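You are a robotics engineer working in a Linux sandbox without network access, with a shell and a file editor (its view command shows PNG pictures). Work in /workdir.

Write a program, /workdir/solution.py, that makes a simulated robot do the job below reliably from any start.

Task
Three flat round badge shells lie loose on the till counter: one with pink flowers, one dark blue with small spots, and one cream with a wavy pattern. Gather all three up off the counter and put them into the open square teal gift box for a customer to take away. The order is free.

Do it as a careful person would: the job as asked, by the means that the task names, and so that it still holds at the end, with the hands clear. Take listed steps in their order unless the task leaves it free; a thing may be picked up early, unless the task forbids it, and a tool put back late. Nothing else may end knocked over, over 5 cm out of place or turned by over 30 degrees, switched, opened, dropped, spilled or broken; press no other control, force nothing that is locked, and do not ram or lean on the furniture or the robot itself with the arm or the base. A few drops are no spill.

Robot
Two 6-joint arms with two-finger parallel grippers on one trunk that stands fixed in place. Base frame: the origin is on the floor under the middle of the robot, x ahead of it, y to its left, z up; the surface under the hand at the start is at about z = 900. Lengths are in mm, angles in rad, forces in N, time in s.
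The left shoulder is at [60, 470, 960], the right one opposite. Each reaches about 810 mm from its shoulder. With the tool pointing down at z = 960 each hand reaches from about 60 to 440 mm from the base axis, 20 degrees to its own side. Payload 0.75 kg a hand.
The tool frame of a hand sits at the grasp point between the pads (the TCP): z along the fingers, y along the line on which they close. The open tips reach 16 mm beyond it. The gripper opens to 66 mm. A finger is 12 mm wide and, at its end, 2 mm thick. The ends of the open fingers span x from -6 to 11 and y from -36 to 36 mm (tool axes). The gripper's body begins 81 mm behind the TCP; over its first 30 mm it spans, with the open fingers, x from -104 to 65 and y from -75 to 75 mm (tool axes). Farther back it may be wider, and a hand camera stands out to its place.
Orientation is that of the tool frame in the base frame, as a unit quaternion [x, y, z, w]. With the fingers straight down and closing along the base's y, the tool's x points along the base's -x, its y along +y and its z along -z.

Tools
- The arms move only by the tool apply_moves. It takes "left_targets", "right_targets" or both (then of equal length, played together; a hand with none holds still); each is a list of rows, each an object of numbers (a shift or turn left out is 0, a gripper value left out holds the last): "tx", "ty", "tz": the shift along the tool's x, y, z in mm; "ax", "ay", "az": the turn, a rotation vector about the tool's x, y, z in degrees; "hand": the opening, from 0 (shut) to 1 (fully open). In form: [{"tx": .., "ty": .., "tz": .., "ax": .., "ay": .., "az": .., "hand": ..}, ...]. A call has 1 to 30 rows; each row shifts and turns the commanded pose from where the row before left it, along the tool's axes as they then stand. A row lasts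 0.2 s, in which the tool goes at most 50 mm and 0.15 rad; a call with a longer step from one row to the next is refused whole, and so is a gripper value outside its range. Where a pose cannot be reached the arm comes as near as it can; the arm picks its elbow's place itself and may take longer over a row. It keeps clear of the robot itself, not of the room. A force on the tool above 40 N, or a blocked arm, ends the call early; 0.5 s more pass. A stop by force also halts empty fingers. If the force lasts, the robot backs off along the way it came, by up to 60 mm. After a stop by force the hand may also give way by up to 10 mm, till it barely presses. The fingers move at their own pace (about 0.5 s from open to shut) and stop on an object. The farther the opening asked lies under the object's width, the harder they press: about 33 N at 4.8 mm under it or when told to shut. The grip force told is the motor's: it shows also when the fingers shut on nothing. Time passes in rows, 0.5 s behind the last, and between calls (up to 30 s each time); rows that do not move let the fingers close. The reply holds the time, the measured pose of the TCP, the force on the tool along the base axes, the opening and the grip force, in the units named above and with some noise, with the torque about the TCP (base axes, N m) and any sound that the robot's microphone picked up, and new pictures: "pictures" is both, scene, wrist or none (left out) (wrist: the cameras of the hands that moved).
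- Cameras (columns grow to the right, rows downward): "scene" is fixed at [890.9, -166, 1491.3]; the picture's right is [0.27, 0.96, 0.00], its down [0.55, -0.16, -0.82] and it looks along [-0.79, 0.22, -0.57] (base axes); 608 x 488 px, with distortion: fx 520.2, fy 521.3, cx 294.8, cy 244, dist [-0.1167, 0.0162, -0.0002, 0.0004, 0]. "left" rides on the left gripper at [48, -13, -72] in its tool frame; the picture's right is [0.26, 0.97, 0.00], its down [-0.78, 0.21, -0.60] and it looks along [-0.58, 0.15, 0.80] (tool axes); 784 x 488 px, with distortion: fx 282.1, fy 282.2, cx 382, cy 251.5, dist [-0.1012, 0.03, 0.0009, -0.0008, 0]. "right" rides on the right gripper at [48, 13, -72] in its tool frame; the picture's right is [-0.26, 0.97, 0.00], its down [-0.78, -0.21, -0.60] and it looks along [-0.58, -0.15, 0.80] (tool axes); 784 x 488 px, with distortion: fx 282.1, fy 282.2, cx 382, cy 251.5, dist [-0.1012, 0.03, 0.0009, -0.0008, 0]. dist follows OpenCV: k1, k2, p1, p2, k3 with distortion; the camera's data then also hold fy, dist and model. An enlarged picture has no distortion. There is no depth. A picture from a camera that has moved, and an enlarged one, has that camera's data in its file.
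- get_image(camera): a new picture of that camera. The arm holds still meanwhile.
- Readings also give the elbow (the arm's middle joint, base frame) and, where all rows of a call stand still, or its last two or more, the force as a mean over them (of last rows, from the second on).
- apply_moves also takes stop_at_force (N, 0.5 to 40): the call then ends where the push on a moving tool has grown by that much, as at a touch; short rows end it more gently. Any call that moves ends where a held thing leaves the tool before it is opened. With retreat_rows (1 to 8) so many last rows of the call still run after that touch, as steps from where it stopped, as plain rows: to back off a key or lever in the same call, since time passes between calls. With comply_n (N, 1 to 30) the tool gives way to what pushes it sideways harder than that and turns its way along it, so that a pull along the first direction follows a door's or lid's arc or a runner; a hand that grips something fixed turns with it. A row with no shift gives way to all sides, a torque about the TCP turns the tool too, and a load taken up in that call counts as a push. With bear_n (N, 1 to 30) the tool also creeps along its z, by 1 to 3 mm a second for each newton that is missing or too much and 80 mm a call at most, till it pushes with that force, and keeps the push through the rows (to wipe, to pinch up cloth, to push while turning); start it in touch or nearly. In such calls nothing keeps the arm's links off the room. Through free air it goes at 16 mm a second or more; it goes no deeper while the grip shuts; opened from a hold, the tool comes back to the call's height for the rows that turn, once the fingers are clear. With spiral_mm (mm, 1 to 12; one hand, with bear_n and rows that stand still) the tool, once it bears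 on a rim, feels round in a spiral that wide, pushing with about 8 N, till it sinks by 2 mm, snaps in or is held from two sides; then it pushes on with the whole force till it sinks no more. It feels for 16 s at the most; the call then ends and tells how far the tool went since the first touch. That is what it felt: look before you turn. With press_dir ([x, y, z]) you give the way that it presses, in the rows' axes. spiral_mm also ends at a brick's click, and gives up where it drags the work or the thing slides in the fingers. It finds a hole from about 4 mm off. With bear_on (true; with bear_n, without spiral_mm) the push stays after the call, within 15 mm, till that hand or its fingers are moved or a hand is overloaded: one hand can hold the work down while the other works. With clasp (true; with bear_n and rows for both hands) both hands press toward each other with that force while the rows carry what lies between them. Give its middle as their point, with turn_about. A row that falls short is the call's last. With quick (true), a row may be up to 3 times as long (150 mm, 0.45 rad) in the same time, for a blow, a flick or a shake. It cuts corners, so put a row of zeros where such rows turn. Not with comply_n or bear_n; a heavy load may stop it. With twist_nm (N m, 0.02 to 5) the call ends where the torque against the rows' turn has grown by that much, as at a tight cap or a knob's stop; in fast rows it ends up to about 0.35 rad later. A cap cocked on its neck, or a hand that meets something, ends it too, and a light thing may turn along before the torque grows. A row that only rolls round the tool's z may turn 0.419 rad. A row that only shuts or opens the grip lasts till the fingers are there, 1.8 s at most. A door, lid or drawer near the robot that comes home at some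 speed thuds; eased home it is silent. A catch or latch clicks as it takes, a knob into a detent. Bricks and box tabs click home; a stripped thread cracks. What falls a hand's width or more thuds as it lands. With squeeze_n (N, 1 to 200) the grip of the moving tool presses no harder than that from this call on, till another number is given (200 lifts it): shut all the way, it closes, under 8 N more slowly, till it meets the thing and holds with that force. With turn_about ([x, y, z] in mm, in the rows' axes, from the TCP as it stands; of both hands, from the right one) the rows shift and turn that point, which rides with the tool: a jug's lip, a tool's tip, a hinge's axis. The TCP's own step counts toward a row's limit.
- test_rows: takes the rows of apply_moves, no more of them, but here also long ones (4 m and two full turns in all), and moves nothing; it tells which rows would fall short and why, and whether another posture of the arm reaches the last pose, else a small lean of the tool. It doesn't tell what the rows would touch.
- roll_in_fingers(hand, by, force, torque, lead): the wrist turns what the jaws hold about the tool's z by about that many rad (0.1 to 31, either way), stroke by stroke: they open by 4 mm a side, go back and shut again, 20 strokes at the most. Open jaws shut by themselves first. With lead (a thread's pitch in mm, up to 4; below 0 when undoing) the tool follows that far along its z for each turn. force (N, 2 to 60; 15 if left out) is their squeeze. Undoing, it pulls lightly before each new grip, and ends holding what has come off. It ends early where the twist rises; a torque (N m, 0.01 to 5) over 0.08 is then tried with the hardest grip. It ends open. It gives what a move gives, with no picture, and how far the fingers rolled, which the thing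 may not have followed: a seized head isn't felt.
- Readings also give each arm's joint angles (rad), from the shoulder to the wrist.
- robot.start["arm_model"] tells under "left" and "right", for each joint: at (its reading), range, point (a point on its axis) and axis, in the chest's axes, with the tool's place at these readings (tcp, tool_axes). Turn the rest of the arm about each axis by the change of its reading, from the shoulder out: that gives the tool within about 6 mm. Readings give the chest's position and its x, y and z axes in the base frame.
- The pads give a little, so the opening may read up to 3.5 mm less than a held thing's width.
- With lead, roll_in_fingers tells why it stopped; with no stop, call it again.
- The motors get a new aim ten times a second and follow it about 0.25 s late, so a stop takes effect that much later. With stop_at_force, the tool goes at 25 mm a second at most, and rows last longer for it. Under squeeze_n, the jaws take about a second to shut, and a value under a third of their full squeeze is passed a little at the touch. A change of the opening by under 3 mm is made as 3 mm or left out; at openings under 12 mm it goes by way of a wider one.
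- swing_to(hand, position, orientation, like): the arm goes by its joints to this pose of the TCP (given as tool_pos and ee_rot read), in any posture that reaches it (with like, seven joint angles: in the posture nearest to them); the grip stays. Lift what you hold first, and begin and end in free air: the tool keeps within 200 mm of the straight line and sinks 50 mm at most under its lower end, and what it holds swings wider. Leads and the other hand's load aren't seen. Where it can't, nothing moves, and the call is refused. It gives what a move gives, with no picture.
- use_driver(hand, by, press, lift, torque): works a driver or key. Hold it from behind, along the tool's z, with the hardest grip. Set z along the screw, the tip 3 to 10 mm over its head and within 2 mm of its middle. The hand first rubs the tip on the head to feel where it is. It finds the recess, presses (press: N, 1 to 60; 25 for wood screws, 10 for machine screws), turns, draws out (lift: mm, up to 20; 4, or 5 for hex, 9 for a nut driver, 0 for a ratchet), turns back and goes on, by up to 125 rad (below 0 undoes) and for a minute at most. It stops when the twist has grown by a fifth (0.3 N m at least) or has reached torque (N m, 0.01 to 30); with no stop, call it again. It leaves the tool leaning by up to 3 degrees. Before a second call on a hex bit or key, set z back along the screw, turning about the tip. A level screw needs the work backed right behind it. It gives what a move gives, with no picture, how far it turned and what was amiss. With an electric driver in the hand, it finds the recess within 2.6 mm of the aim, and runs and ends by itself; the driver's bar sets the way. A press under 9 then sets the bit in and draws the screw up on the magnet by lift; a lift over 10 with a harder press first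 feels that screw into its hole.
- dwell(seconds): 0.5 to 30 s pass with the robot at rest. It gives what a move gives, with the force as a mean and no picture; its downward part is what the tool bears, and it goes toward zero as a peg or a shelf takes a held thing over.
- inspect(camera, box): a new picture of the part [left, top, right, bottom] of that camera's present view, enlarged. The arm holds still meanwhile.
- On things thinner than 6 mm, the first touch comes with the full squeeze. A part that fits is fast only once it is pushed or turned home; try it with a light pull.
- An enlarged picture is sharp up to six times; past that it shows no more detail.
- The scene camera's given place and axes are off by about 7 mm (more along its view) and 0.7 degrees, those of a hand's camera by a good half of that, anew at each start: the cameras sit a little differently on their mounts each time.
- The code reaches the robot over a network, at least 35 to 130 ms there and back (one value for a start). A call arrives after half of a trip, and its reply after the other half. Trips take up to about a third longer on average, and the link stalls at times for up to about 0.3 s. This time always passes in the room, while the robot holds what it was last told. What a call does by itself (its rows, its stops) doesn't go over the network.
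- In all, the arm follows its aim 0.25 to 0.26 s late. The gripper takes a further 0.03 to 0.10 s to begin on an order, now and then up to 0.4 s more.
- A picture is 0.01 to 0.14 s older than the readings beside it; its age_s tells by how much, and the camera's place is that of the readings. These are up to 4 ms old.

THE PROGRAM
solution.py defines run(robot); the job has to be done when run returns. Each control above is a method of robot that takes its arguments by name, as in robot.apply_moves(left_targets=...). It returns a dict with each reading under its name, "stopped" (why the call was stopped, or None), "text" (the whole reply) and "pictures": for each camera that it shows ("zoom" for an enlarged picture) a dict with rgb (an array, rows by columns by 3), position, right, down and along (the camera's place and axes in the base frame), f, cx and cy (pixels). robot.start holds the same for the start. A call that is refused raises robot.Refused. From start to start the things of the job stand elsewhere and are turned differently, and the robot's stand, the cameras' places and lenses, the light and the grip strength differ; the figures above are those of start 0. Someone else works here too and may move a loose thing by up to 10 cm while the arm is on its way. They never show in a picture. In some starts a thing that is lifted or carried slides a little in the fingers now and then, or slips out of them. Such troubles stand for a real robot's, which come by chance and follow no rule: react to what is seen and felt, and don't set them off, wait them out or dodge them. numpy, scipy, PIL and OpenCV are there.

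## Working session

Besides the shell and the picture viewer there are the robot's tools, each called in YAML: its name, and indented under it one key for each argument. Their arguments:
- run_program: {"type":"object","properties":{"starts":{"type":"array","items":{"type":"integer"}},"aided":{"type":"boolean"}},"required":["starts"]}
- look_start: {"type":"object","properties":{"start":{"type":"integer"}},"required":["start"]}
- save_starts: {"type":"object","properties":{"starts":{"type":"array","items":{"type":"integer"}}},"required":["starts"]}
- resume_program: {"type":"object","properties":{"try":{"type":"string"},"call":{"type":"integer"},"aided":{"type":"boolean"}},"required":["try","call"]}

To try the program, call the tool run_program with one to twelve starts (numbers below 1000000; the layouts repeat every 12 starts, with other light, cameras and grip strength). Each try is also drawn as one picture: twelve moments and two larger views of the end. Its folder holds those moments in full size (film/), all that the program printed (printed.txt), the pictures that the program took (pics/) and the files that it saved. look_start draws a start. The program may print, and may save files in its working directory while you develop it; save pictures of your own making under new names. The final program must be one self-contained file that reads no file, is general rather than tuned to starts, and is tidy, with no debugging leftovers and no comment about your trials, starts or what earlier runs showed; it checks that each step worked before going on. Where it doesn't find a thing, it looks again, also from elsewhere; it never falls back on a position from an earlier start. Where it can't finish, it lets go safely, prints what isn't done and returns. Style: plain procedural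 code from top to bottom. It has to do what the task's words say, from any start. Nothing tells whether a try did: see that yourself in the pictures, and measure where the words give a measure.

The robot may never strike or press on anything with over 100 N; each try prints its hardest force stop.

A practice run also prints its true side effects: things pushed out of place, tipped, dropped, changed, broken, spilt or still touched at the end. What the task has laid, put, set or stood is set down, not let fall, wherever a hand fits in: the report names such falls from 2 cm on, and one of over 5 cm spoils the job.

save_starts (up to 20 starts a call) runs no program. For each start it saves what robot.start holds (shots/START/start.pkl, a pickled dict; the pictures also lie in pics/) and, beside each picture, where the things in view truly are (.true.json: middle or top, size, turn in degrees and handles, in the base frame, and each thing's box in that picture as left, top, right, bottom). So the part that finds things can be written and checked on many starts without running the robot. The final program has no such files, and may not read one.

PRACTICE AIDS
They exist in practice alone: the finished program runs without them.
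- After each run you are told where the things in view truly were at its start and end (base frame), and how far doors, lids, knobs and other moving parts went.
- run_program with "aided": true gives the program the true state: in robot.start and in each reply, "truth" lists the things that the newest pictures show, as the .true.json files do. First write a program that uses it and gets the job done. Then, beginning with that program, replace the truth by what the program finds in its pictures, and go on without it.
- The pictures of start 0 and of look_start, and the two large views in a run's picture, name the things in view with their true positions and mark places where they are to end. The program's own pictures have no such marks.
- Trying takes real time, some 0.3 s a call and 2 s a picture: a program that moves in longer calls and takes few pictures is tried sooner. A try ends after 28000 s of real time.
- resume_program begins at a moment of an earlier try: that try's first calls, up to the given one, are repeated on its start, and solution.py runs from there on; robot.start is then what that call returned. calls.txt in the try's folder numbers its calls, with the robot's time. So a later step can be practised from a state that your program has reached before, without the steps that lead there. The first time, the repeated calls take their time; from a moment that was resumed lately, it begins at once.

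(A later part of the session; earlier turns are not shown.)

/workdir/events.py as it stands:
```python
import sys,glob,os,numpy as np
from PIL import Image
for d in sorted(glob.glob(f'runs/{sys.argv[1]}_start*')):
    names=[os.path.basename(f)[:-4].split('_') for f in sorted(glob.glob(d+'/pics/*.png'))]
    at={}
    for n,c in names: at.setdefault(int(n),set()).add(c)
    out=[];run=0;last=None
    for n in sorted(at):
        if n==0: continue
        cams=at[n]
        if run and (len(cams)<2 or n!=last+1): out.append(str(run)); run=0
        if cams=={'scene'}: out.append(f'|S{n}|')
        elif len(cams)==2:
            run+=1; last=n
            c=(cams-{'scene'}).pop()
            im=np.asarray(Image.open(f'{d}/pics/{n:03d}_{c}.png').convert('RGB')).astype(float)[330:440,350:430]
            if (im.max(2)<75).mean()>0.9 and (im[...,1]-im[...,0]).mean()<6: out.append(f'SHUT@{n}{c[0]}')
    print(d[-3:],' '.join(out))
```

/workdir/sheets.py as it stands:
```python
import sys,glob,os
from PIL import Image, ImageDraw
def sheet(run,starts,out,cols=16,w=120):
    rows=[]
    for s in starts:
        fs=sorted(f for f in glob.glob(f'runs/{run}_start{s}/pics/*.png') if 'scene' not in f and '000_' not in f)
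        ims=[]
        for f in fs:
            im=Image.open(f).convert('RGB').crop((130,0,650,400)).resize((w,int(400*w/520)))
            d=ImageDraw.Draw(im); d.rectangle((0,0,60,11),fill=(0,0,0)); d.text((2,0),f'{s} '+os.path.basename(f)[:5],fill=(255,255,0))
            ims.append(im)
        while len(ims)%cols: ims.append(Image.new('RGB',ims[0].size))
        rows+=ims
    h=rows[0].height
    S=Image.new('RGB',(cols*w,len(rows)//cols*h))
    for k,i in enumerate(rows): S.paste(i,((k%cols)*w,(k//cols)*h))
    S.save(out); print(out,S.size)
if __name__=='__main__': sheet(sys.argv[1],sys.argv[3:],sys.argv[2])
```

run_program:
  starts: [236,237,238,239,240,241,242,243,244,245,246,247]
  aided: false

```text
start 236: the program ran to its end; ended at 279 s after 105 calls; force stops 0; side effects: badge was dropped, not set down; picture: runs/024_start236/film.png
truly, at the start (base frame, mm): badge blank middle [291.0, 23.0, 903.0], turned -7.0 degrees; open gift box middle [326.0, -140.0, 940.0], turned -154.0 degrees; badge blank middle [410.0, 27.0, 903.0], turned 179.0 degrees; badge blank middle [470.0, 40.0, 903.0], turned -90.0 degrees; gift card middle [287.0, 420.0, 930.0], turned -90.0 degrees; gift card middle [264.0, 420.0, 930.0], turned -90.0 degrees; gift card holder middle [275.0, 420.0, 911.0], turned -90.0 degrees; till cash key middle [350.0, 700.0, 1046.0], slid to -0.0 (shut 0.0, open 5.0); card terminal middle [430.0, 420.0, 935.0], turned -90.0 degrees; paper carrier bag middle [380.0, -320.0, 1016.0]; till no sale key middle [445.0, 700.0, 1046.0], slid to -0.0 (shut 0.0, open 5.0); till card key middle [350.0, 770.0, 1046.0], slid to -0.0 (shut 0.0, open 5.0); order card middle [300.0, 260.0, 900.0], turned -90.0 degrees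; till void key middle [445.0, 770.0, 1046.0], slid to -0.0 (shut 0.0, open 5.0); pen middle [520.0, -200.0, 905.0], turned -78.0 degrees; receipt printer lid middle [545.0, 205.0, 1004.0], turned to -0.0 degrees (shut 0.0, open 95.0)
truly, at the end (base frame, mm): badge blank middle [363.0, -117.0, 907.0], turned -60.0 degrees; open gift box middle [331.0, -133.0, 940.0], turned -154.0 degrees; badge blank middle [294.0, -152.0, 907.0], turned -91.0 degrees; paper carrier bag middle [380.0, -320.0, 1016.0]; gift card middle [287.0, 420.0, 930.0], turned -90.0 degrees; order card middle [300.0, 260.0, 900.0], turned -90.0 degrees; card terminal middle [430.0, 420.0, 935.0], turned -90.0 degrees
truly, parts that move: till cash key slides from 0 (shut) to 5 (open) mm: -0 at the start, -0 to -0 on the way, -0 at the end; till no sale key slides from 0 (shut) to 5 (open) mm: -0 at the start, -0 to -0 on the way, -0 at the end; till card key slides from 0 (shut) to 5 (open) mm: -0 at the start, -0 to -0 on the way, -0 at the end; till void key slides from 0 (shut) to 5 (open) mm: -0 at the start, -0 to -0 on the way, -0 at the end; receipt printer lid turns from 0 (shut) to 95 (open) degrees: -0 at the start, -0 to -0 on the way, -0 at the end; till rolls drawer slides from 0 (shut) to 390 (open) mm: 0 at the start, 0 to 0 on the way, 0 at the end; string drawer slides from 0 (shut) to 390 (open) mm: 0 at the start, 0 to 0 on the way, 0 at the end
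Not done: only 2 of the three badge shells are known to be boxed.
Seen outside of the gift box: none

start 237: the program ran to its end; ended at 240 s after 93 calls; force stops 0; side effects: none; picture: runs/024_start237/film.png
truly, at the start (base frame, mm): badge blank middle [262.0, 178.0, 903.0], turned -88.0 degrees; open gift box middle [339.0, -99.0, 940.0], turned 10.0 degrees; badge blank middle [390.0, 60.0, 903.0], turned -90.0 degrees; badge blank middle [470.0, 40.0, 903.0], turned -90.0 degrees; paper carrier bag middle [380.0, -320.0, 1016.0]; order card middle [300.0, 260.0, 900.0], turned -90.0 degrees; receipt printer lid middle [545.0, 205.0, 1004.0], turned to -0.0 degrees (shut 0.0, open 95.0); receipt printer middle [493.0, 170.0, 939.0], turned -90.0 degrees; gift card middle [264.0, 420.0, 930.0], turned -90.0 degrees; gift card middle [286.0, 420.0, 930.0], turned -90.0 degrees; gift card holder middle [275.0, 420.0, 911.0], turned -90.0 degrees; card terminal middle [430.0, 420.0, 935.0], turned -90.0 degrees; pen middle [520.0, -200.0, 905.0], turned -78.0 degrees
truly, at the end (base frame, mm): badge blank middle [370.0, -93.0, 907.0], turned -146.0 degrees; open gift box middle [339.0, -99.0, 940.0], turned 10.0 degrees; badge blank middle [337.0, -76.0, 913.0], turned -111.0 degrees; badge blank middle [306.0, -105.0, 914.0], turned 146.0 degrees; paper carrier bag middle [380.0, -320.0, 1016.0]; order card middle [300.0, 260.0, 900.0], turned -90.0 degrees; receipt printer lid middle [545.0, 205.0, 1004.0], turned to -0.0 degrees (shut 0.0, open 95.0); gift card middle [264.0, 420.0, 930.0], turned -90.0 degrees; gift card middle [286.0, 420.0, 930.0], turned -90.0 degrees; receipt printer middle [493.0, 170.0, 939.0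], turned -90.0 degrees; gift card holder middle [275.0, 420.0, 911.0], turned -90.0 degrees; pen middle [520.0, -200.0, 905.0], turned -78.0 degrees; card terminal middle [430.0, 420.0, 935.0], turned -90.0 degrees
truly, parts that move: receipt printer lid turns from 0 (shut) to 95 (open) degrees: -0 at the start, -0 to -0 on the way, -0 at the end; till rolls drawer slides from 0 (shut) to 390 (open) mm: 0 at the start, 0 to 0 on the way, 0 at the end; string drawer slides from 0 (shut) to 390 (open) mm: 0 at the start, 0 to 0 on the way, 0 at the end
All three badge shells lie in the gift box.

start 238: the program ran to its end; ended at 274 s after 97 calls; force stops 2, the hardest at 40 N; side effects: none; picture: runs/024_start238/film.png
truly, at the start (base frame, mm): badge blank middle [355.0, 175.0, 903.0], turned 17.0 degrees; open gift box middle [358.0, -78.0, 940.0], turned 98.0 degrees; badge blank middle [440.0, 110.0, 903.0], turned -90.0 degrees; badge blank middle [520.0, 90.0, 903.0], turned -90.0 degrees; paper carrier bag middle [429.0, -266.0, 1016.0]; order card middle [350.0, 310.0, 900.0], turned -90.0 degrees; gift card middle [314.0, 470.0, 930.0], turned -90.0 degrees; gift card middle [336.0, 470.0, 930.0], turned -90.0 degrees; receipt printer lid middle [595.0, 255.0, 1004.0], turned to -0.0 degrees (shut 0.0, open 95.0); gift card holder middle [325.0, 470.0, 911.0], turned -90.0 degrees; receipt printer middle [543.0, 220.0, 939.0], turned -90.0 degrees; pen middle [570.0, -150.0, 905.0], turned -78.0 degrees; card terminal middle [480.0, 470.0, 935.0], turned -90.0 degrees
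truly, at the end (base frame, mm): badge blank middle [367.0, -100.0, 915.0], turned -24.0 degrees; open gift box middle [358.0, -78.0, 940.0], turned 98.0 degrees; badge blank middle [358.0, -52.0, 914.0], turned -125.0 degrees; badge blank middle [343.0, -116.0, 907.0], turned 60.0 degrees; paper carrier bag middle [429.0, -266.0, 1016.0]; order card middle [350.0, 310.0, 900.0], turned -90.0 degrees; receipt printer lid middle [599.0, 258.0, 1004.0], turned to -0.0 degrees (shut 0.0, open 95.0); pen middle [570.0, -150.0, 905.0], turned -78.0 degrees; gift card middle [314.0, 470.0, 930.0], turned -90.0 degrees; gift card middle [336.0, 470.0, 930.0], turned -90.0 degrees
truly, parts that move: receipt printer lid turns from 0 (shut) to 95 (open) degrees: -0 at the start, -0 to -0 on the way, -0 at the end; till rolls drawer slides from 0 (shut) to 390 (open) mm: 0 at the start, 0 to 0 on the way, 0 at the end; string drawer slides from 0 (shut) to 390 (open) mm: 0 at the start, 0 to 0 on the way, 0 at the end
All three badge shells lie in the gift box.

start 239: the program ran to its end; ended at 204 s after 83 calls; force stops 0; side effects: none; picture: runs/024_start239/film.png
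truly, at the start (base frame, mm): badge blank middle [298.0, 49.0, 903.0], turned 115.0 degrees; open gift box middle [314.0, -200.0, 940.0], turned 179.0 degrees; badge blank middle [390.0, 10.0, 903.0], turned -90.0 degrees; badge blank middle [470.0, -10.0, 903.0], turned -90.0 degrees; till cash key middle [350.0, 650.0, 1046.0], slid to -0.0 (shut 0.0, open 5.0); gift card middle [287.0, 370.0, 930.0], turned -90.0 degrees; gift card middle [264.0, 370.0, 930.0], turned -90.0 degrees; till no sale key middle [445.0, 650.0, 1046.0], slid to -0.0 (shut 0.0, open 5.0); gift card holder middle [275.0, 370.0, 911.0], turned -90.0 degrees; till card key middle [350.0, 720.0, 1046.0], slid to -0.0 (shut 0.0, open 5.0); card terminal middle [430.0, 370.0, 935.0], turned -90.0 degrees; paper carrier bag middle [380.0, -370.0, 1016.0]; till void key middle [445.0, 720.0, 1046.0], slid to -0.0 (shut 0.0, open 5.0); till three key middle [373.0, 797.0, 1046.0], slid to -0.0 (shut 0.0, open 5.0); till add key middle [337.0, 814.0, 1046.0], slid to -0.0 (shut 0.0, open 5.0); till cash drawer middle [372.0, 750.0, 938.0], slid to 0.0 (shut 0.0, open 260.0)
truly, at the end (base frame, mm): badge blank middle [315.0, -164.0, 907.0], turned 138.0 degrees; open gift box middle [314.0, -200.0, 940.0], turned 179.0 degrees; badge blank middle [348.0, -201.0, 911.0], turned -12.0 degrees; badge blank middle [285.0, -200.0, 912.0], turned -137.0 degrees; order card middle [300.0, 210.0, 900.0], turned -90.0 degrees; receipt printer lid middle [545.0, 155.0, 1004.0], turned to -0.0 degrees (shut 0.0, open 95.0); paper carrier bag middle [380.0, -370.0, 1016.0]; gift card middle [264.0, 370.0, 930.0], turned -90.0 degrees; gift card middle [287.0, 370.0, 930.0], turned -90.0 degrees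; gift card holder middle [275.0, 370.0, 911.0], turned -90.0 degrees; receipt printer middle [493.0, 120.0, 939.0], turned -90.0 degrees; card terminal middle [430.0, 370.0, 935.0], turned -90.0 degrees; pen middle [520.0, -250.0, 905.0], turned -78.0 degrees
truly, parts that move: till cash key slides from 0 (shut) to 5 (open) mm: -0 at the start, -0 to -0 on the way, -0 at the end; till no sale key slides from 0 (shut) to 5 (open) mm: -0 at the start, -0 to -0 on the way, -0 at the end; till card key slides from 0 (shut) to 5 (open) mm: -0 at the start, -0 to -0 on the way, -0 at the end; till void key slides from 0 (shut) to 5 (open) mm: -0 at the start, -0 to -0 on the way, -0 at the end; till three key slides from 0 (shut) to 5 (open) mm: -0 at the start, -0 to -0 on the way, -0 at the end; till add key slides from 0 (shut) to 5 (open) mm: -0 at the start, -0 to -0 on the way, -0 at the end; till cash drawer slides from 0 (shut) to 260 (open) mm: 0 at the start, 0 to 0 on the way, 0 at the end; receipt printer lid turns from 0 (shut) to 95 (open) degrees: -0 at the start, -0 to -0 on the way, -0 at the end
All three badge shells lie in the gift box.

start 240: the program ran to its end; ended at 186 s after 73 calls; force stops 0; side effects: none; picture: runs/024_start240/film.png
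truly, at the start (base frame, mm): badge blank middle [287.0, 71.0, 903.0], turned 157.0 degrees; open gift box middle [325.0, -92.0, 940.0], turned 11.0 degrees; badge blank middle [390.0, 60.0, 903.0], turned -90.0 degrees; badge blank middle [470.0, 40.0, 903.0], turned -90.0 degrees; paper carrier bag middle [380.0, -320.0, 1016.0]; order card middle [300.0, 260.0, 900.0], turned -90.0 degrees; receipt printer lid middle [545.0, 205.0, 1004.0], turned to -0.0 degrees (shut 0.0, open 95.0); receipt printer middle [493.0, 170.0, 939.0], turned -90.0 degrees; gift card middle [264.0, 420.0, 930.0], turned -90.0 degrees; gift card middle [286.0, 420.0, 930.0], turned -90.0 degrees; gift card holder middle [275.0, 420.0, 911.0], turned -90.0 degrees; card terminal middle [430.0, 420.0, 935.0], turned -90.0 degrees; pen middle [520.0, -200.0, 905.0], turned -78.0 degrees
truly, at the end (base frame, mm): badge blank middle [362.0, -83.0, 907.0], turned 102.0 degrees; open gift box middle [325.0, -92.0, 940.0], turned 11.0 degrees; badge blank middle [316.0, -58.0, 911.0], turned -99.0 degrees; badge blank middle [290.0, -99.0, 913.0], turned -89.0 degrees; paper carrier bag middle [380.0, -320.0, 1016.0]; order card middle [300.0, 260.0, 900.0], turned -90.0 degrees; receipt printer lid middle [545.0, 205.0, 1004.0], turned to -0.0 degrees (shut 0.0, open 95.0); gift card middle [264.0, 420.0, 930.0], turned -90.0 degrees; gift card middle [286.0, 420.0, 930.0], turned -90.0 degrees; receipt printer middle [493.0, 170.0, 939.0], turned -90.0 degrees; gift card holder middle [275.0, 420.0, 911.0], turned -90.0 degrees; pen middle [520.0, -200.0, 905.0], turned -78.0 degrees; card terminal middle [430.0, 420.0, 935.0], turned -90.0 degrees
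truly, parts that move: receipt printer lid turns from 0 (shut) to 95 (open) degrees: -0 at the start, -0 to -0 on the way, -0 at the end; till rolls drawer slides from 0 (shut) to 390 (open) mm: 0 at the start, 0 to 0 on the way, 0 at the end; string drawer slides from 0 (shut) to 390 (open) mm: 0 at the start, 0 to 0 on the way, 0 at the end
All three badge shells lie in the gift box.

start 241: the program ran to its end; ended at 187 s after 74 calls; force stops 0; side effects: none; picture: runs/024_start241/film.png
truly, at the start (base frame, mm): badge blank middle [315.0, 184.0, 904.0], turned 0.0 degrees; open gift box middle [348.0, -162.0, 940.0], turned 87.0 degrees; badge blank middle [390.0, 60.0, 903.0], turned -90.0 degrees; badge blank middle [470.0, 40.0, 903.0], turned -90.0 degrees; paper carrier bag middle [380.0, -320.0, 1016.0]; order card middle [300.0, 260.0, 900.0], turned -90.0 degrees; receipt printer lid middle [545.0, 205.0, 1004.0], turned to -0.0 degrees (shut 0.0, open 95.0); gift card middle [286.0, 420.0, 930.0], turned -90.0 degrees; gift card middle [264.0, 420.0, 930.0], turned -90.0 degrees; receipt printer middle [493.0, 170.0, 939.0], turned -90.0 degrees; gift card holder middle [275.0, 420.0, 911.0], turned -90.0 degrees; card terminal middle [430.0, 420.0, 935.0], turned -90.0 degrees; pen middle [520.0, -200.0, 905.0], turned -78.0 degrees
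truly, at the end (base frame, mm): badge blank middle [310.0, -160.0, 911.0], turned -119.0 degrees; open gift box middle [348.0, -162.0, 940.0], turned 87.0 degrees; badge blank middle [349.0, -130.0, 907.0], turned -61.0 degrees; badge blank middle [383.0, -166.0, 911.0], turned -129.0 degrees; paper carrier bag middle [380.0, -320.0, 1016.0]; order card middle [300.0, 258.0, 900.0], turned -90.0 degrees; receipt printer lid middle [545.0, 205.0, 1004.0], turned to -0.0 degrees (shut 0.0, open 95.0); gift card middle [264.0, 420.0, 930.0], turned -90.0 degrees; gift card middle [286.0, 420.0, 930.0], turned -90.0 degrees; receipt printer middle [493.0, 170.0, 939.0], turned -90.0 degrees; gift card holder middle [275.0, 420.0, 911.0], turned -90.0 degrees; pen middle [520.0, -200.0, 905.0], turned -78.0 degrees; card terminal middle [430.0, 420.0, 935.0], turned -90.0 degrees
truly, parts that move: receipt printer lid turns from 0 (shut) to 95 (open) degrees: -0 at the start, -0 to -0 on the way, -0 at the end; till rolls drawer slides from 0 (shut) to 390 (open) mm: 0 at the start, 0 to 0 on the way, 0 at the end; string drawer slides from 0 (shut) to 390 (open) mm: 0 at the start, 0 to 0 on the way, 0 at the end
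All three badge shells lie in the gift box.

start 242: the program ran to its end; ended at 357 s after 132 calls; force stops 0; side effects: none; picture: runs/024_start242/film.png
truly, at the start (base frame, mm): badge blank middle [302.0, 124.0, 903.0], turned 176.0 degrees; open gift box middle [353.0, -146.0, 940.0], turned -171.0 degrees; badge blank middle [390.0, 60.0, 903.0], turned -90.0 degrees; badge blank middle [472.0, -1.0, 903.0], turned 168.0 degrees; paper carrier bag middle [380.0, -320.0, 1016.0]; order card middle [300.0, 260.0, 900.0], turned -90.0 degrees; receipt printer lid middle [545.0, 205.0, 1004.0], turned to -0.0 degrees (shut 0.0, open 95.0); receipt printer middle [493.0, 170.0, 939.0], turned -90.0 degrees; pen middle [520.0, -200.0, 905.0], turned -78.0 degrees; gift card middle [264.0, 420.0, 930.0], turned -90.0 degrees; gift card middle [287.0, 420.0, 930.0], turned -90.0 degrees; gift card holder middle [275.0, 420.0, 911.0], turned -90.0 degrees; card terminal middle [430.0, 420.0, 935.0], turned -90.0 degrees
truly, at the end (base frame, mm): badge blank middle [348.0, -114.0, 907.0], turned -144.0 degrees; open gift box middle [353.0, -144.0, 940.0], turned -171.0 degrees; badge blank middle [391.0, -138.0, 911.0], turned 129.0 degrees; badge blank middle [317.0, -149.0, 912.0], turned 166.0 degrees; paper carrier bag middle [380.0, -320.0, 1016.0]; order card middle [300.0, 260.0, 900.0], turned -90.0 degrees; receipt printer lid middle [545.0, 205.0, 1004.0], turned to -0.0 degrees (shut 0.0, open 95.0); gift card middle [264.0, 420.0, 930.0], turned -90.0 degrees; gift card middle [287.0, 420.0, 930.0], turned -90.0 degrees; receipt printer middle [493.0, 170.0, 939.0], turned -90.0 degrees; gift card holder middle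 [275.0, 420.0, 911.0], turned -90.0 degrees; pen middle [520.0, -200.0, 905.0], turned -78.0 degrees; card terminal middle [430.0, 420.0, 935.0], turned -90.0 degrees
truly, parts that move: receipt printer lid turns from 0 (shut) to 95 (open) degrees: -0 at the start, -0 to -0 on the way, -0 at the end; till rolls drawer slides from 0 (shut) to 390 (open) mm: 0 at the start, 0 to 0 on the way, 0 at the end; string drawer slides from 0 (shut) to 390 (open) mm: 0 at the start, 0 to 0 on the way, 0 at the end
All three badge shells lie in the gift box.

start 243: the program ran to its end; ended at 137 s after 58 calls; force stops 0; side effects: none; picture: runs/024_start243/film.png
truly, at the start (base frame, mm): badge blank middle [327.0, 61.0, 903.0], turned -43.0 degrees; open gift box middle [395.0, -184.0, 940.0], turned -138.0 degrees; badge blank middle [440.0, 10.0, 903.0], turned -90.0 degrees; badge blank middle [520.0, -10.0, 903.0], turned -90.0 degrees; paper carrier bag middle [430.0, -370.0, 1016.0]; order card middle [350.0, 210.0, 900.0], turned -90.0 degrees; receipt printer lid middle [595.0, 155.0, 1004.0], turned to -0.0 degrees (shut 0.0, open 95.0); gift card middle [314.0, 370.0, 930.0], turned -90.0 degrees; gift card middle [336.0, 370.0, 930.0], turned -90.0 degrees; pen middle [570.0, -250.0, 905.0], turned -78.0 degrees; gift card holder middle [325.0, 370.0, 911.0], turned -90.0 degrees; receipt printer middle [543.0, 120.0, 939.0], turned -90.0 degrees; card terminal middle [480.0, 370.0, 935.0], turned -90.0 degrees
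truly, at the end (base frame, mm): badge blank middle [424.0, -158.0, 907.0], turned -63.0 degrees; open gift box middle [395.0, -184.0, 940.0], turned -138.0 degrees; badge blank middle [370.0, -209.0, 907.0], turned -98.0 degrees; badge blank middle [413.0, -168.0, 914.0], turned -92.0 degrees; order card middle [350.0, 210.0, 900.0], turned -90.0 degrees; gift card middle [314.0, 370.0, 930.0], turned -90.0 degrees; gift card middle [336.0, 370.0, 930.0], turned -90.0 degrees; gift card holder middle [325.0, 370.0, 911.0], turned -90.0 degrees; paper carrier bag middle [430.0, -370.0, 1016.0]; receipt printer lid middle [595.0, 155.0, 1004.0], turned to -0.0 degrees (shut 0.0, open 95.0); card terminal middle [480.0, 370.0, 935.0], turned -90.0 degrees; receipt printer middle [543.0, 120.0, 939.0], turned -90.0 degrees
truly, parts that move: receipt printer lid turns from 0 (shut) to 95 (open) degrees: -0 at the start, -0 to -0 on the way, -0 at the end; till cash key slides from 0 (shut) to 5 (open) mm: -0 at the start, -0 to -0 on the way, -0 at the end; till rolls drawer slides from 0 (shut) to 390 (open) mm: 0 at the start, 0 to 0 on the way, 0 at the end; string drawer slides from 0 (shut) to 390 (open) mm: 0 at the start, 0 to 0 on the way, 0 at the end
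All three badge shells lie in the gift box.

start 244: the program ran to its end; ended at 139 s after 58 calls; force stops 0; side effects: none; picture: runs/024_start244/film.png
truly, at the start (base frame, mm): badge blank middle [267.0, 74.0, 903.0], turned 164.0 degrees; open gift box middle [323.0, -131.0, 940.0], turned -24.0 degrees; badge blank middle [390.0, 60.0, 903.0], turned -90.0 degrees; badge blank middle [470.0, 40.0, 903.0], turned -90.0 degrees; paper carrier bag middle [380.0, -320.0, 1016.0]; order card middle [300.0, 260.0, 900.0], turned -90.0 degrees; receipt printer lid middle [545.0, 205.0, 1004.0], turned to -0.0 degrees (shut 0.0, open 95.0); pen middle [520.0, -200.0, 905.0], turned -78.0 degrees; receipt printer middle [493.0, 170.0, 939.0], turned -90.0 degrees; gift card middle [264.0, 420.0, 930.0], turned -90.0 degrees; gift card middle [287.0, 420.0, 930.0], turned -90.0 degrees; gift card holder middle [275.0, 420.0, 911.0], turned -90.0 degrees; card terminal middle [430.0, 420.0, 935.0], turned -90.0 degrees
truly, at the end (base frame, mm): badge blank middle [332.0, -97.0, 907.0], turned 164.0 degrees; open gift box middle [321.0, -131.0, 940.0], turned -24.0 degrees; badge blank middle [302.0, -164.0, 907.0], turned -81.0 degrees; badge blank middle [325.0, -109.0, 914.0], turned -59.0 degrees; paper carrier bag middle [380.0, -320.0, 1016.0]; order card middle [300.0, 260.0, 900.0], turned -90.0 degrees; receipt printer lid middle [545.0, 205.0, 1004.0], turned to -0.0 degrees (shut 0.0, open 95.0); gift card middle [264.0, 420.0, 930.0], turned -90.0 degrees; gift card middle [287.0, 420.0, 930.0], turned -90.0 degrees; receipt printer middle [493.0, 170.0, 939.0], turned -90.0 degrees; gift card holder middle [275.0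, 420.0, 911.0], turned -90.0 degrees; pen middle [520.0, -200.0, 905.0], turned -78.0 degrees; card terminal middle [430.0, 420.0, 935.0], turned -90.0 degrees
truly, parts that move: receipt printer lid turns from 0 (shut) to 95 (open) degrees: -0 at the start, -0 to -0 on the way, -0 at the end; till rolls drawer slides from 0 (shut) to 390 (open) mm: 0 at the start, 0 to 0 on the way, 0 at the end; string drawer slides from 0 (shut) to 390 (open) mm: 0 at the start, 0 to 0 on the way, 0 at the end
All three badge shells lie in the gift box.

start 245: the program ran to its end; ended at 177 s after 69 calls; force stops 0; side effects: none; picture: runs/024_start245/film.png
truly, at the start (base frame, mm): badge blank middle [336.0, -12.0, 903.0], turned -54.0 degrees; open gift box middle [368.0, -165.0, 940.0], turned 4.0 degrees; badge blank middle [302.0, 174.0, 903.0], turned -95.0 degrees; badge blank middle [477.0, 15.0, 903.0], turned -138.0 degrees; paper carrier bag middle [380.0, -320.0, 1016.0]; order card middle [300.0, 260.0, 900.0], turned -90.0 degrees; receipt printer lid middle [545.0, 205.0, 1004.0], turned to -0.0 degrees (shut 0.0, open 95.0); pen middle [520.0, -200.0, 905.0], turned -78.0 degrees; gift card middle [264.0, 420.0, 930.0], turned -90.0 degrees; receipt printer middle [493.0, 170.0, 939.0], turned -90.0 degrees; gift card middle [287.0, 420.0, 930.0], turned -90.0 degrees; gift card holder middle [275.0, 420.0, 911.0], turned -90.0 degrees; card terminal middle [430.0, 420.0, 935.0], turned -90.0 degrees
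truly, at the end (base frame, mm): badge blank middle [360.0, -132.0, 907.0], turned -19.0 degrees; open gift box middle [364.0, -166.0, 940.0], turned 5.0 degrees; badge blank middle [330.0, -170.0, 911.0], turned -149.0 degrees; badge blank middle [376.0, -167.0, 915.0], turned -133.0 degrees; paper carrier bag middle [380.0, -320.0, 1016.0]; order card middle [300.0, 260.0, 900.0], turned -90.0 degrees; receipt printer lid middle [545.0, 205.0, 1004.0], turned to -0.0 degrees (shut 0.0, open 95.0); gift card middle [264.0, 420.0, 930.0], turned -90.0 degrees; gift card middle [287.0, 420.0, 930.0], turned -90.0 degrees; receipt printer middle [493.0, 170.0, 939.0], turned -90.0 degrees; gift card holder middle [275.0, 420.0, 911.0], turned -90.0 degrees; pen middle [520.0, -200.0, 905.0], turned -78.0 degrees; card terminal middle [430.0, 420.0, 935.0], turned -90.0 degrees
truly, parts that move: receipt printer lid turns from 0 (shut) to 95 (open) degrees: -0 at the start, -0 to -0 on the way, -0 at the end; till rolls drawer slides from 0 (shut) to 390 (open) mm: 0 at the start, 0 to 0 on the way, 0 at the end; string drawer slides from 0 (shut) to 390 (open) mm: 0 at the start, 0 to 0 on the way, 0 at the end
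All three badge shells lie in the gift box.

start 246: the program ran to its end; ended at 219 s after 87 calls; force stops 2, the hardest at 40 N; side effects: none; picture: runs/024_start246/film.png
truly, at the start (base frame, mm): badge blank middle [352.0, -15.0, 903.0], turned 8.0 degrees; open gift box middle [299.0, -154.0, 940.0], turned -94.0 degrees; badge blank middle [390.0, 60.0, 903.0], turned -90.0 degrees; badge blank middle [473.0, -52.0, 903.0], turned 110.0 degrees; paper carrier bag middle [380.0, -320.0, 1016.0]; order card middle [300.0, 260.0, 900.0], turned -90.0 degrees; receipt printer lid middle [545.0, 205.0, 1004.0], turned to -0.0 degrees (shut 0.0, open 95.0); pen middle [520.0, -200.0, 905.0], turned -78.0 degrees; receipt printer middle [493.0, 170.0, 939.0], turned -90.0 degrees; gift card middle [287.0, 420.0, 930.0], turned -90.0 degrees; gift card middle [264.0, 420.0, 930.0], turned -90.0 degrees; gift card holder middle [275.0, 420.0, 911.0], turned -90.0 degrees; card terminal middle [430.0, 420.0, 935.0], turned -90.0 degrees; till roll middle [650.0, 0.0, 928.0], turned -90.0 degrees
truly, at the end (base frame, mm): badge blank middle [296.0, -179.0, 915.0], turned -16.0 degrees; open gift box middle [297.0, -155.0, 940.0], turned -94.0 degrees; badge blank middle [298.0, -122.0, 907.0], turned -61.0 degrees; badge blank middle [331.0, -159.0, 912.0], turned 100.0 degrees; paper carrier bag middle [380.0, -320.0, 1016.0]; order card middle [300.0, 260.0, 900.0], turned -90.0 degrees; receipt printer lid middle [545.0, 205.0, 1004.0], turned to -0.0 degrees (shut 0.0, open 95.0); gift card middle [264.0, 420.0, 930.0], turned -90.0 degrees; gift card middle [287.0, 420.0, 930.0], turned -90.0 degrees; receipt printer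 middle [493.0, 170.0, 939.0], turned -90.0 degrees; gift card holder middle [275.0, 420.0, 911.0], turned -90.0 degrees; pen middle [520.0, -200.0, 905.0], turned -78.0 degrees; card terminal middle [430.0, 420.0, 935.0], turned -90.0 degrees
truly, parts that move: receipt printer lid turns from 0 (shut) to 95 (open) degrees: -0 at the start, -0 to -0 on the way, -0 at the end; till rolls drawer slides from 0 (shut) to 390 (open) mm: 0 at the start, 0 to 0 on the way, 0 at the end; string drawer slides from 0 (shut) to 390 (open) mm: 0 at the start, 0 to 0 on the way, 0 at the end
All three badge shells lie in the gift box.

start 247: the program ran to its end; ended at 142 s after 58 calls; force stops 0; side effects: none; picture: runs/024_start247/film.png
truly, at the start (base frame, mm): badge blank middle [265.0, 136.0, 903.0], turned 126.0 degrees; open gift box middle [343.0, -135.0, 940.0], turned 2.0 degrees; badge blank middle [393.0, 24.0, 903.0], turned -78.0 degrees; badge blank middle [470.0, 40.0, 903.0], turned -90.0 degrees; paper carrier bag middle [380.0, -320.0, 1016.0]; order card middle [300.0, 260.0, 900.0], turned -90.0 degrees; receipt printer lid middle [545.0, 205.0, 1004.0], turned to -0.0 degrees (shut 0.0, open 95.0); receipt printer middle [493.0, 170.0, 939.0], turned -90.0 degrees; gift card middle [286.0, 420.0, 930.0], turned -90.0 degrees; gift card middle [264.0, 420.0, 930.0], turned -90.0 degrees; gift card holder middle [275.0, 420.0, 911.0], turned -90.0 degrees; card terminal middle [430.0, 420.0, 935.0], turned -90.0 degrees; pen middle [520.0, -200.0, 905.0], turned -78.0 degrees
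truly, at the end (base frame, mm): badge blank middle [345.0, -100.0, 907.0], turned 151.0 degrees; open gift box middle [342.0, -135.0, 940.0], turned 2.0 degrees; badge blank middle [377.0, -135.0, 912.0], turned -133.0 degrees; badge blank middle [306.0, -139.0, 911.0], turned -124.0 degrees; paper carrier bag middle [380.0, -320.0, 1016.0]; order card middle [300.0, 260.0, 900.0], turned -90.0 degrees; receipt printer lid middle [545.0, 205.0, 1004.0], turned to -0.0 degrees (shut 0.0, open 95.0); gift card middle [264.0, 420.0, 930.0], turned -90.0 degrees; gift card middle [286.0, 420.0, 930.0], turned -90.0 degrees; receipt printer middle [493.0, 170.0, 939.0], turned -90.0 degrees; gift card holder middle [275.0, 420.0, 911.0], turned -90.0 degrees; pen middle [520.0, -200.0, 905.0], turned -78.0 degrees; card terminal middle [430.0, 420.0, 935.0], turned -90.0 degrees
truly, parts that move: receipt printer lid turns from 0 (shut) to 95 (open) degrees: -0 at the start, -0 to -0 on the way, -0 at the end; till rolls drawer slides from 0 (shut) to 390 (open) mm: 0 at the start, 0 to 0 on the way, 0 at the end; string drawer slides from 0 (shut) to 390 (open) mm: 0 at the start, 0 to 0 on the way, 0 at the end
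All three badge shells lie in the gift box.
```

```bash
cd /workdir
python3 events.py 024; python3 -c "
from sheets import sheet
sheet('024',[236],'chk/w236.png',12,150)"; cut -d' ' -f1,2 runs/024_start236/calls.txt | head -40 | tr '\n' ';'; ls runs/024_start236/film
```

```text
236 |S6| 5 5 1 |S31| 5 1 |S50| 5 5 |S74| |S82| |S90| |S98| |S106| |S114|
237 |S6| 3 |S20| 5 5 5 5 |S60| 5 5 6 5 |S99|
238 |S6| 4 |S21| 9 |S41| 10 3 |S68| 5 5 5 5 |S104|
239 |S6| 5 5 5 |S39| SHUT@48r 5 5 2 |S66| 5 5 |S88|
240 |S6| 5 5 5 5 5 |S53| 6 5 |S77|
241 |S6| 5 5 SHUT@34l 5 5 5 5 5 5 |S76|
242 |S6| 2 |S19| 5 SHUT@34r 1 |S38| 5 |S57| 5 5 5 5 6 5 5 |S120| 5 5 |S141|
243 |S6| 5 5 5 5 5 5 |S58|
244 |S6| 5 5 5 5 5 5 |S58|
245 |S6| 5 5 2 |S35| 5 5 5 5 |S73|
246 |S6| 5 5 5 5 5 |S54| 4 |S70| 5 5 |S92|
247 |S6| 5 5 5 5 5 5 |S59|
chk/w236.png (1800, 460)
1 0.8;2 1.7;3 4.5;4 7.7;5 8.5;6 11.3;7 12.1;8 15.6;9 16.4;10 28.0;11 31.1;12 33.9;13 36.1;14 38.1;15 40.1;16 42.1;17 44.7;18 48.4;19 50.6;20 52.8;21 54.9;22 57.0;23 58.3;24 60.7;25 65.1;26 70.3;27 71.1;28 74.0;29 74.8;30 78.0;31 78.8;32 87.0;33 90.4;34 93.0;35 95.1;36 96.9;37 98.8;38 101.2;39 103.6;40 106.2;00_0s.png
01_34s.png
02_48s.png
03_70s.png
04_95s.png
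05_112s.png
06_137s.png
07_150s.png
08_180s.png
09_236s.png
10_256s.png
11_279s.png
```

View /workdir/chk/w236.png

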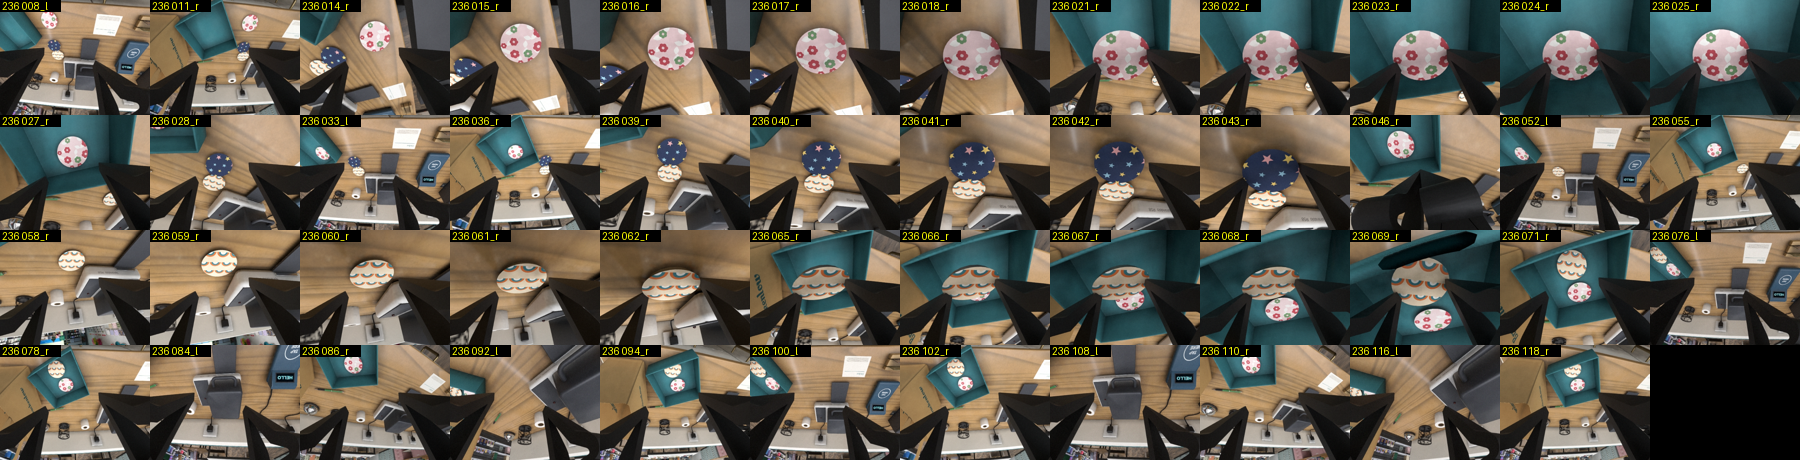

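```bash
cd /workdir; python3 -c "
from sheets import sheet
sheet('024',[238,246],'chk/w238.png',14,135)
sheet('024',[237,239,240,242],'chk/w239.png',20,95)"
```

```text
chk/w238.png (1890, 927)
chk/w239.png (1900, 949)
```

View /workdir/chk/w238.png

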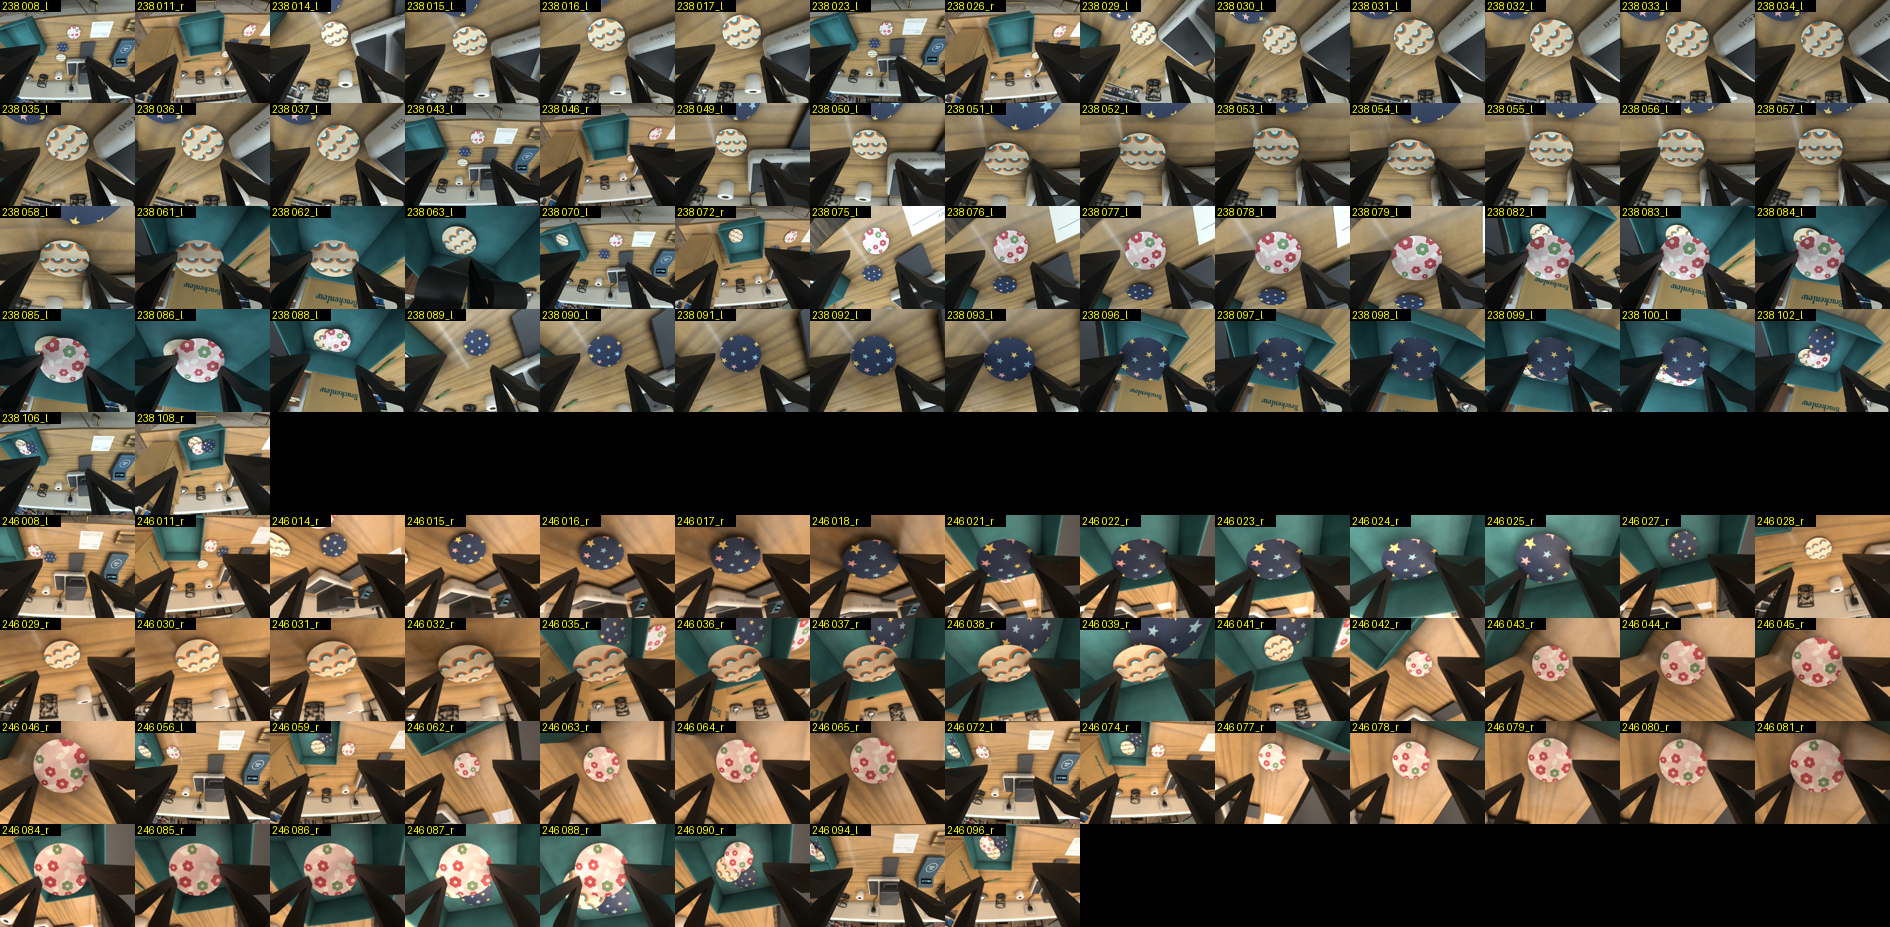

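View /workdir/chk/w239.png

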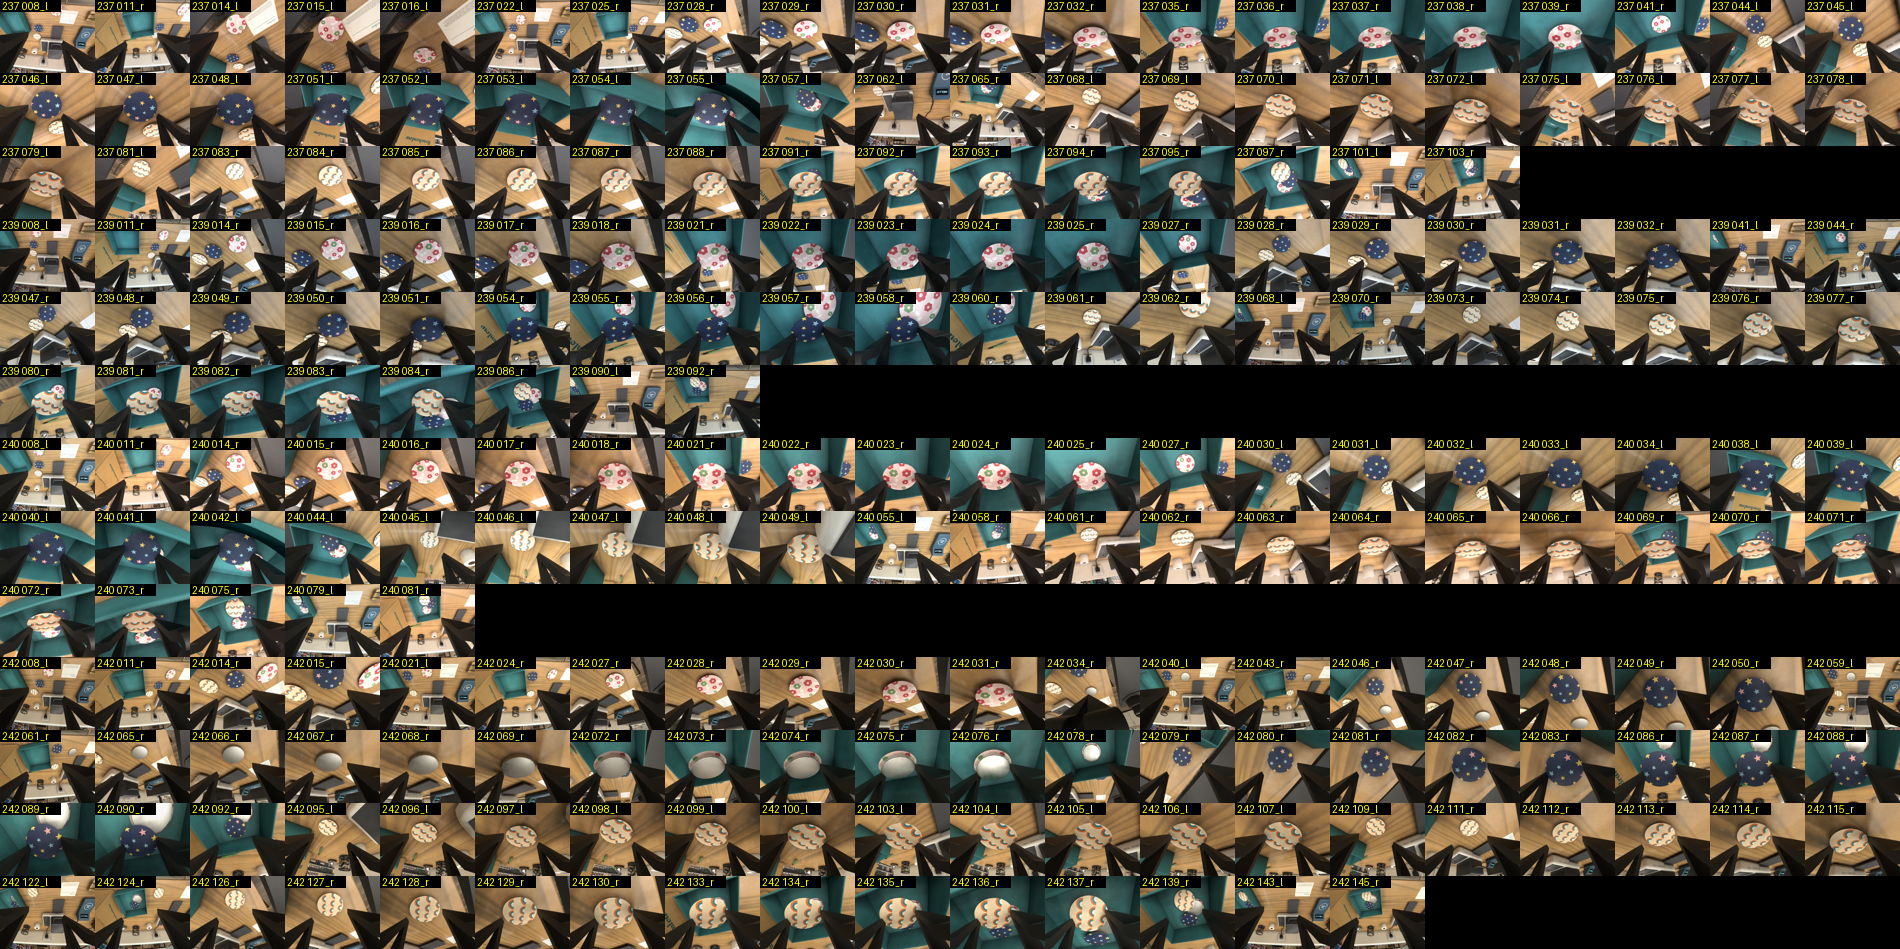

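```bash
cd /workdir && cmp solution.py runs/024_start247/solution.py && cmp solution.py runs/019_start212/solution.py && echo "solution.py is the file of runs 019, 020, 024" && grep -c -E "open\(|note\(|keep\(|SQUEEZE|truth" solution.py; python3 -c "
from sheets import sheet
sheet('020',[227],'chk/w227.png',14,110)"
```

```text
solution.py is the file of runs 019, 020, 024
0
chk/w227.png (1540, 336)
```

View /workdir/chk/w227.png

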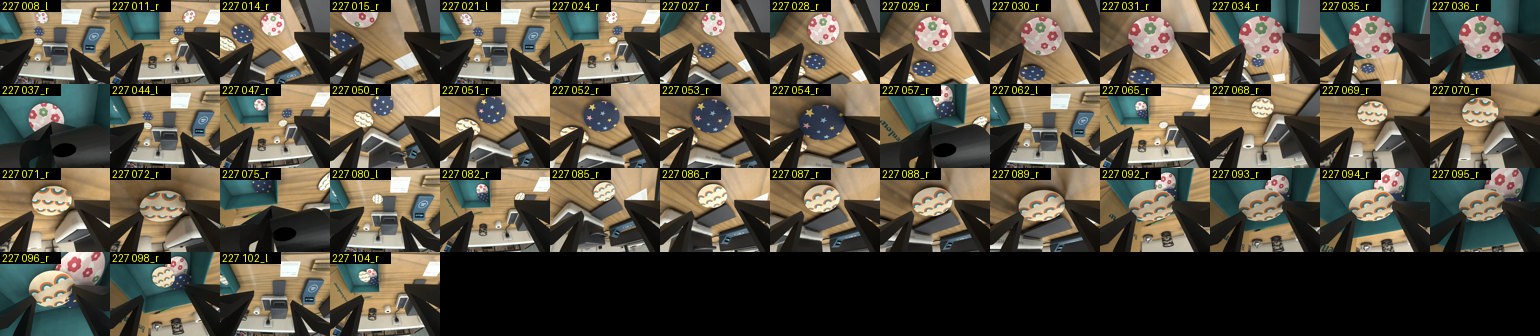

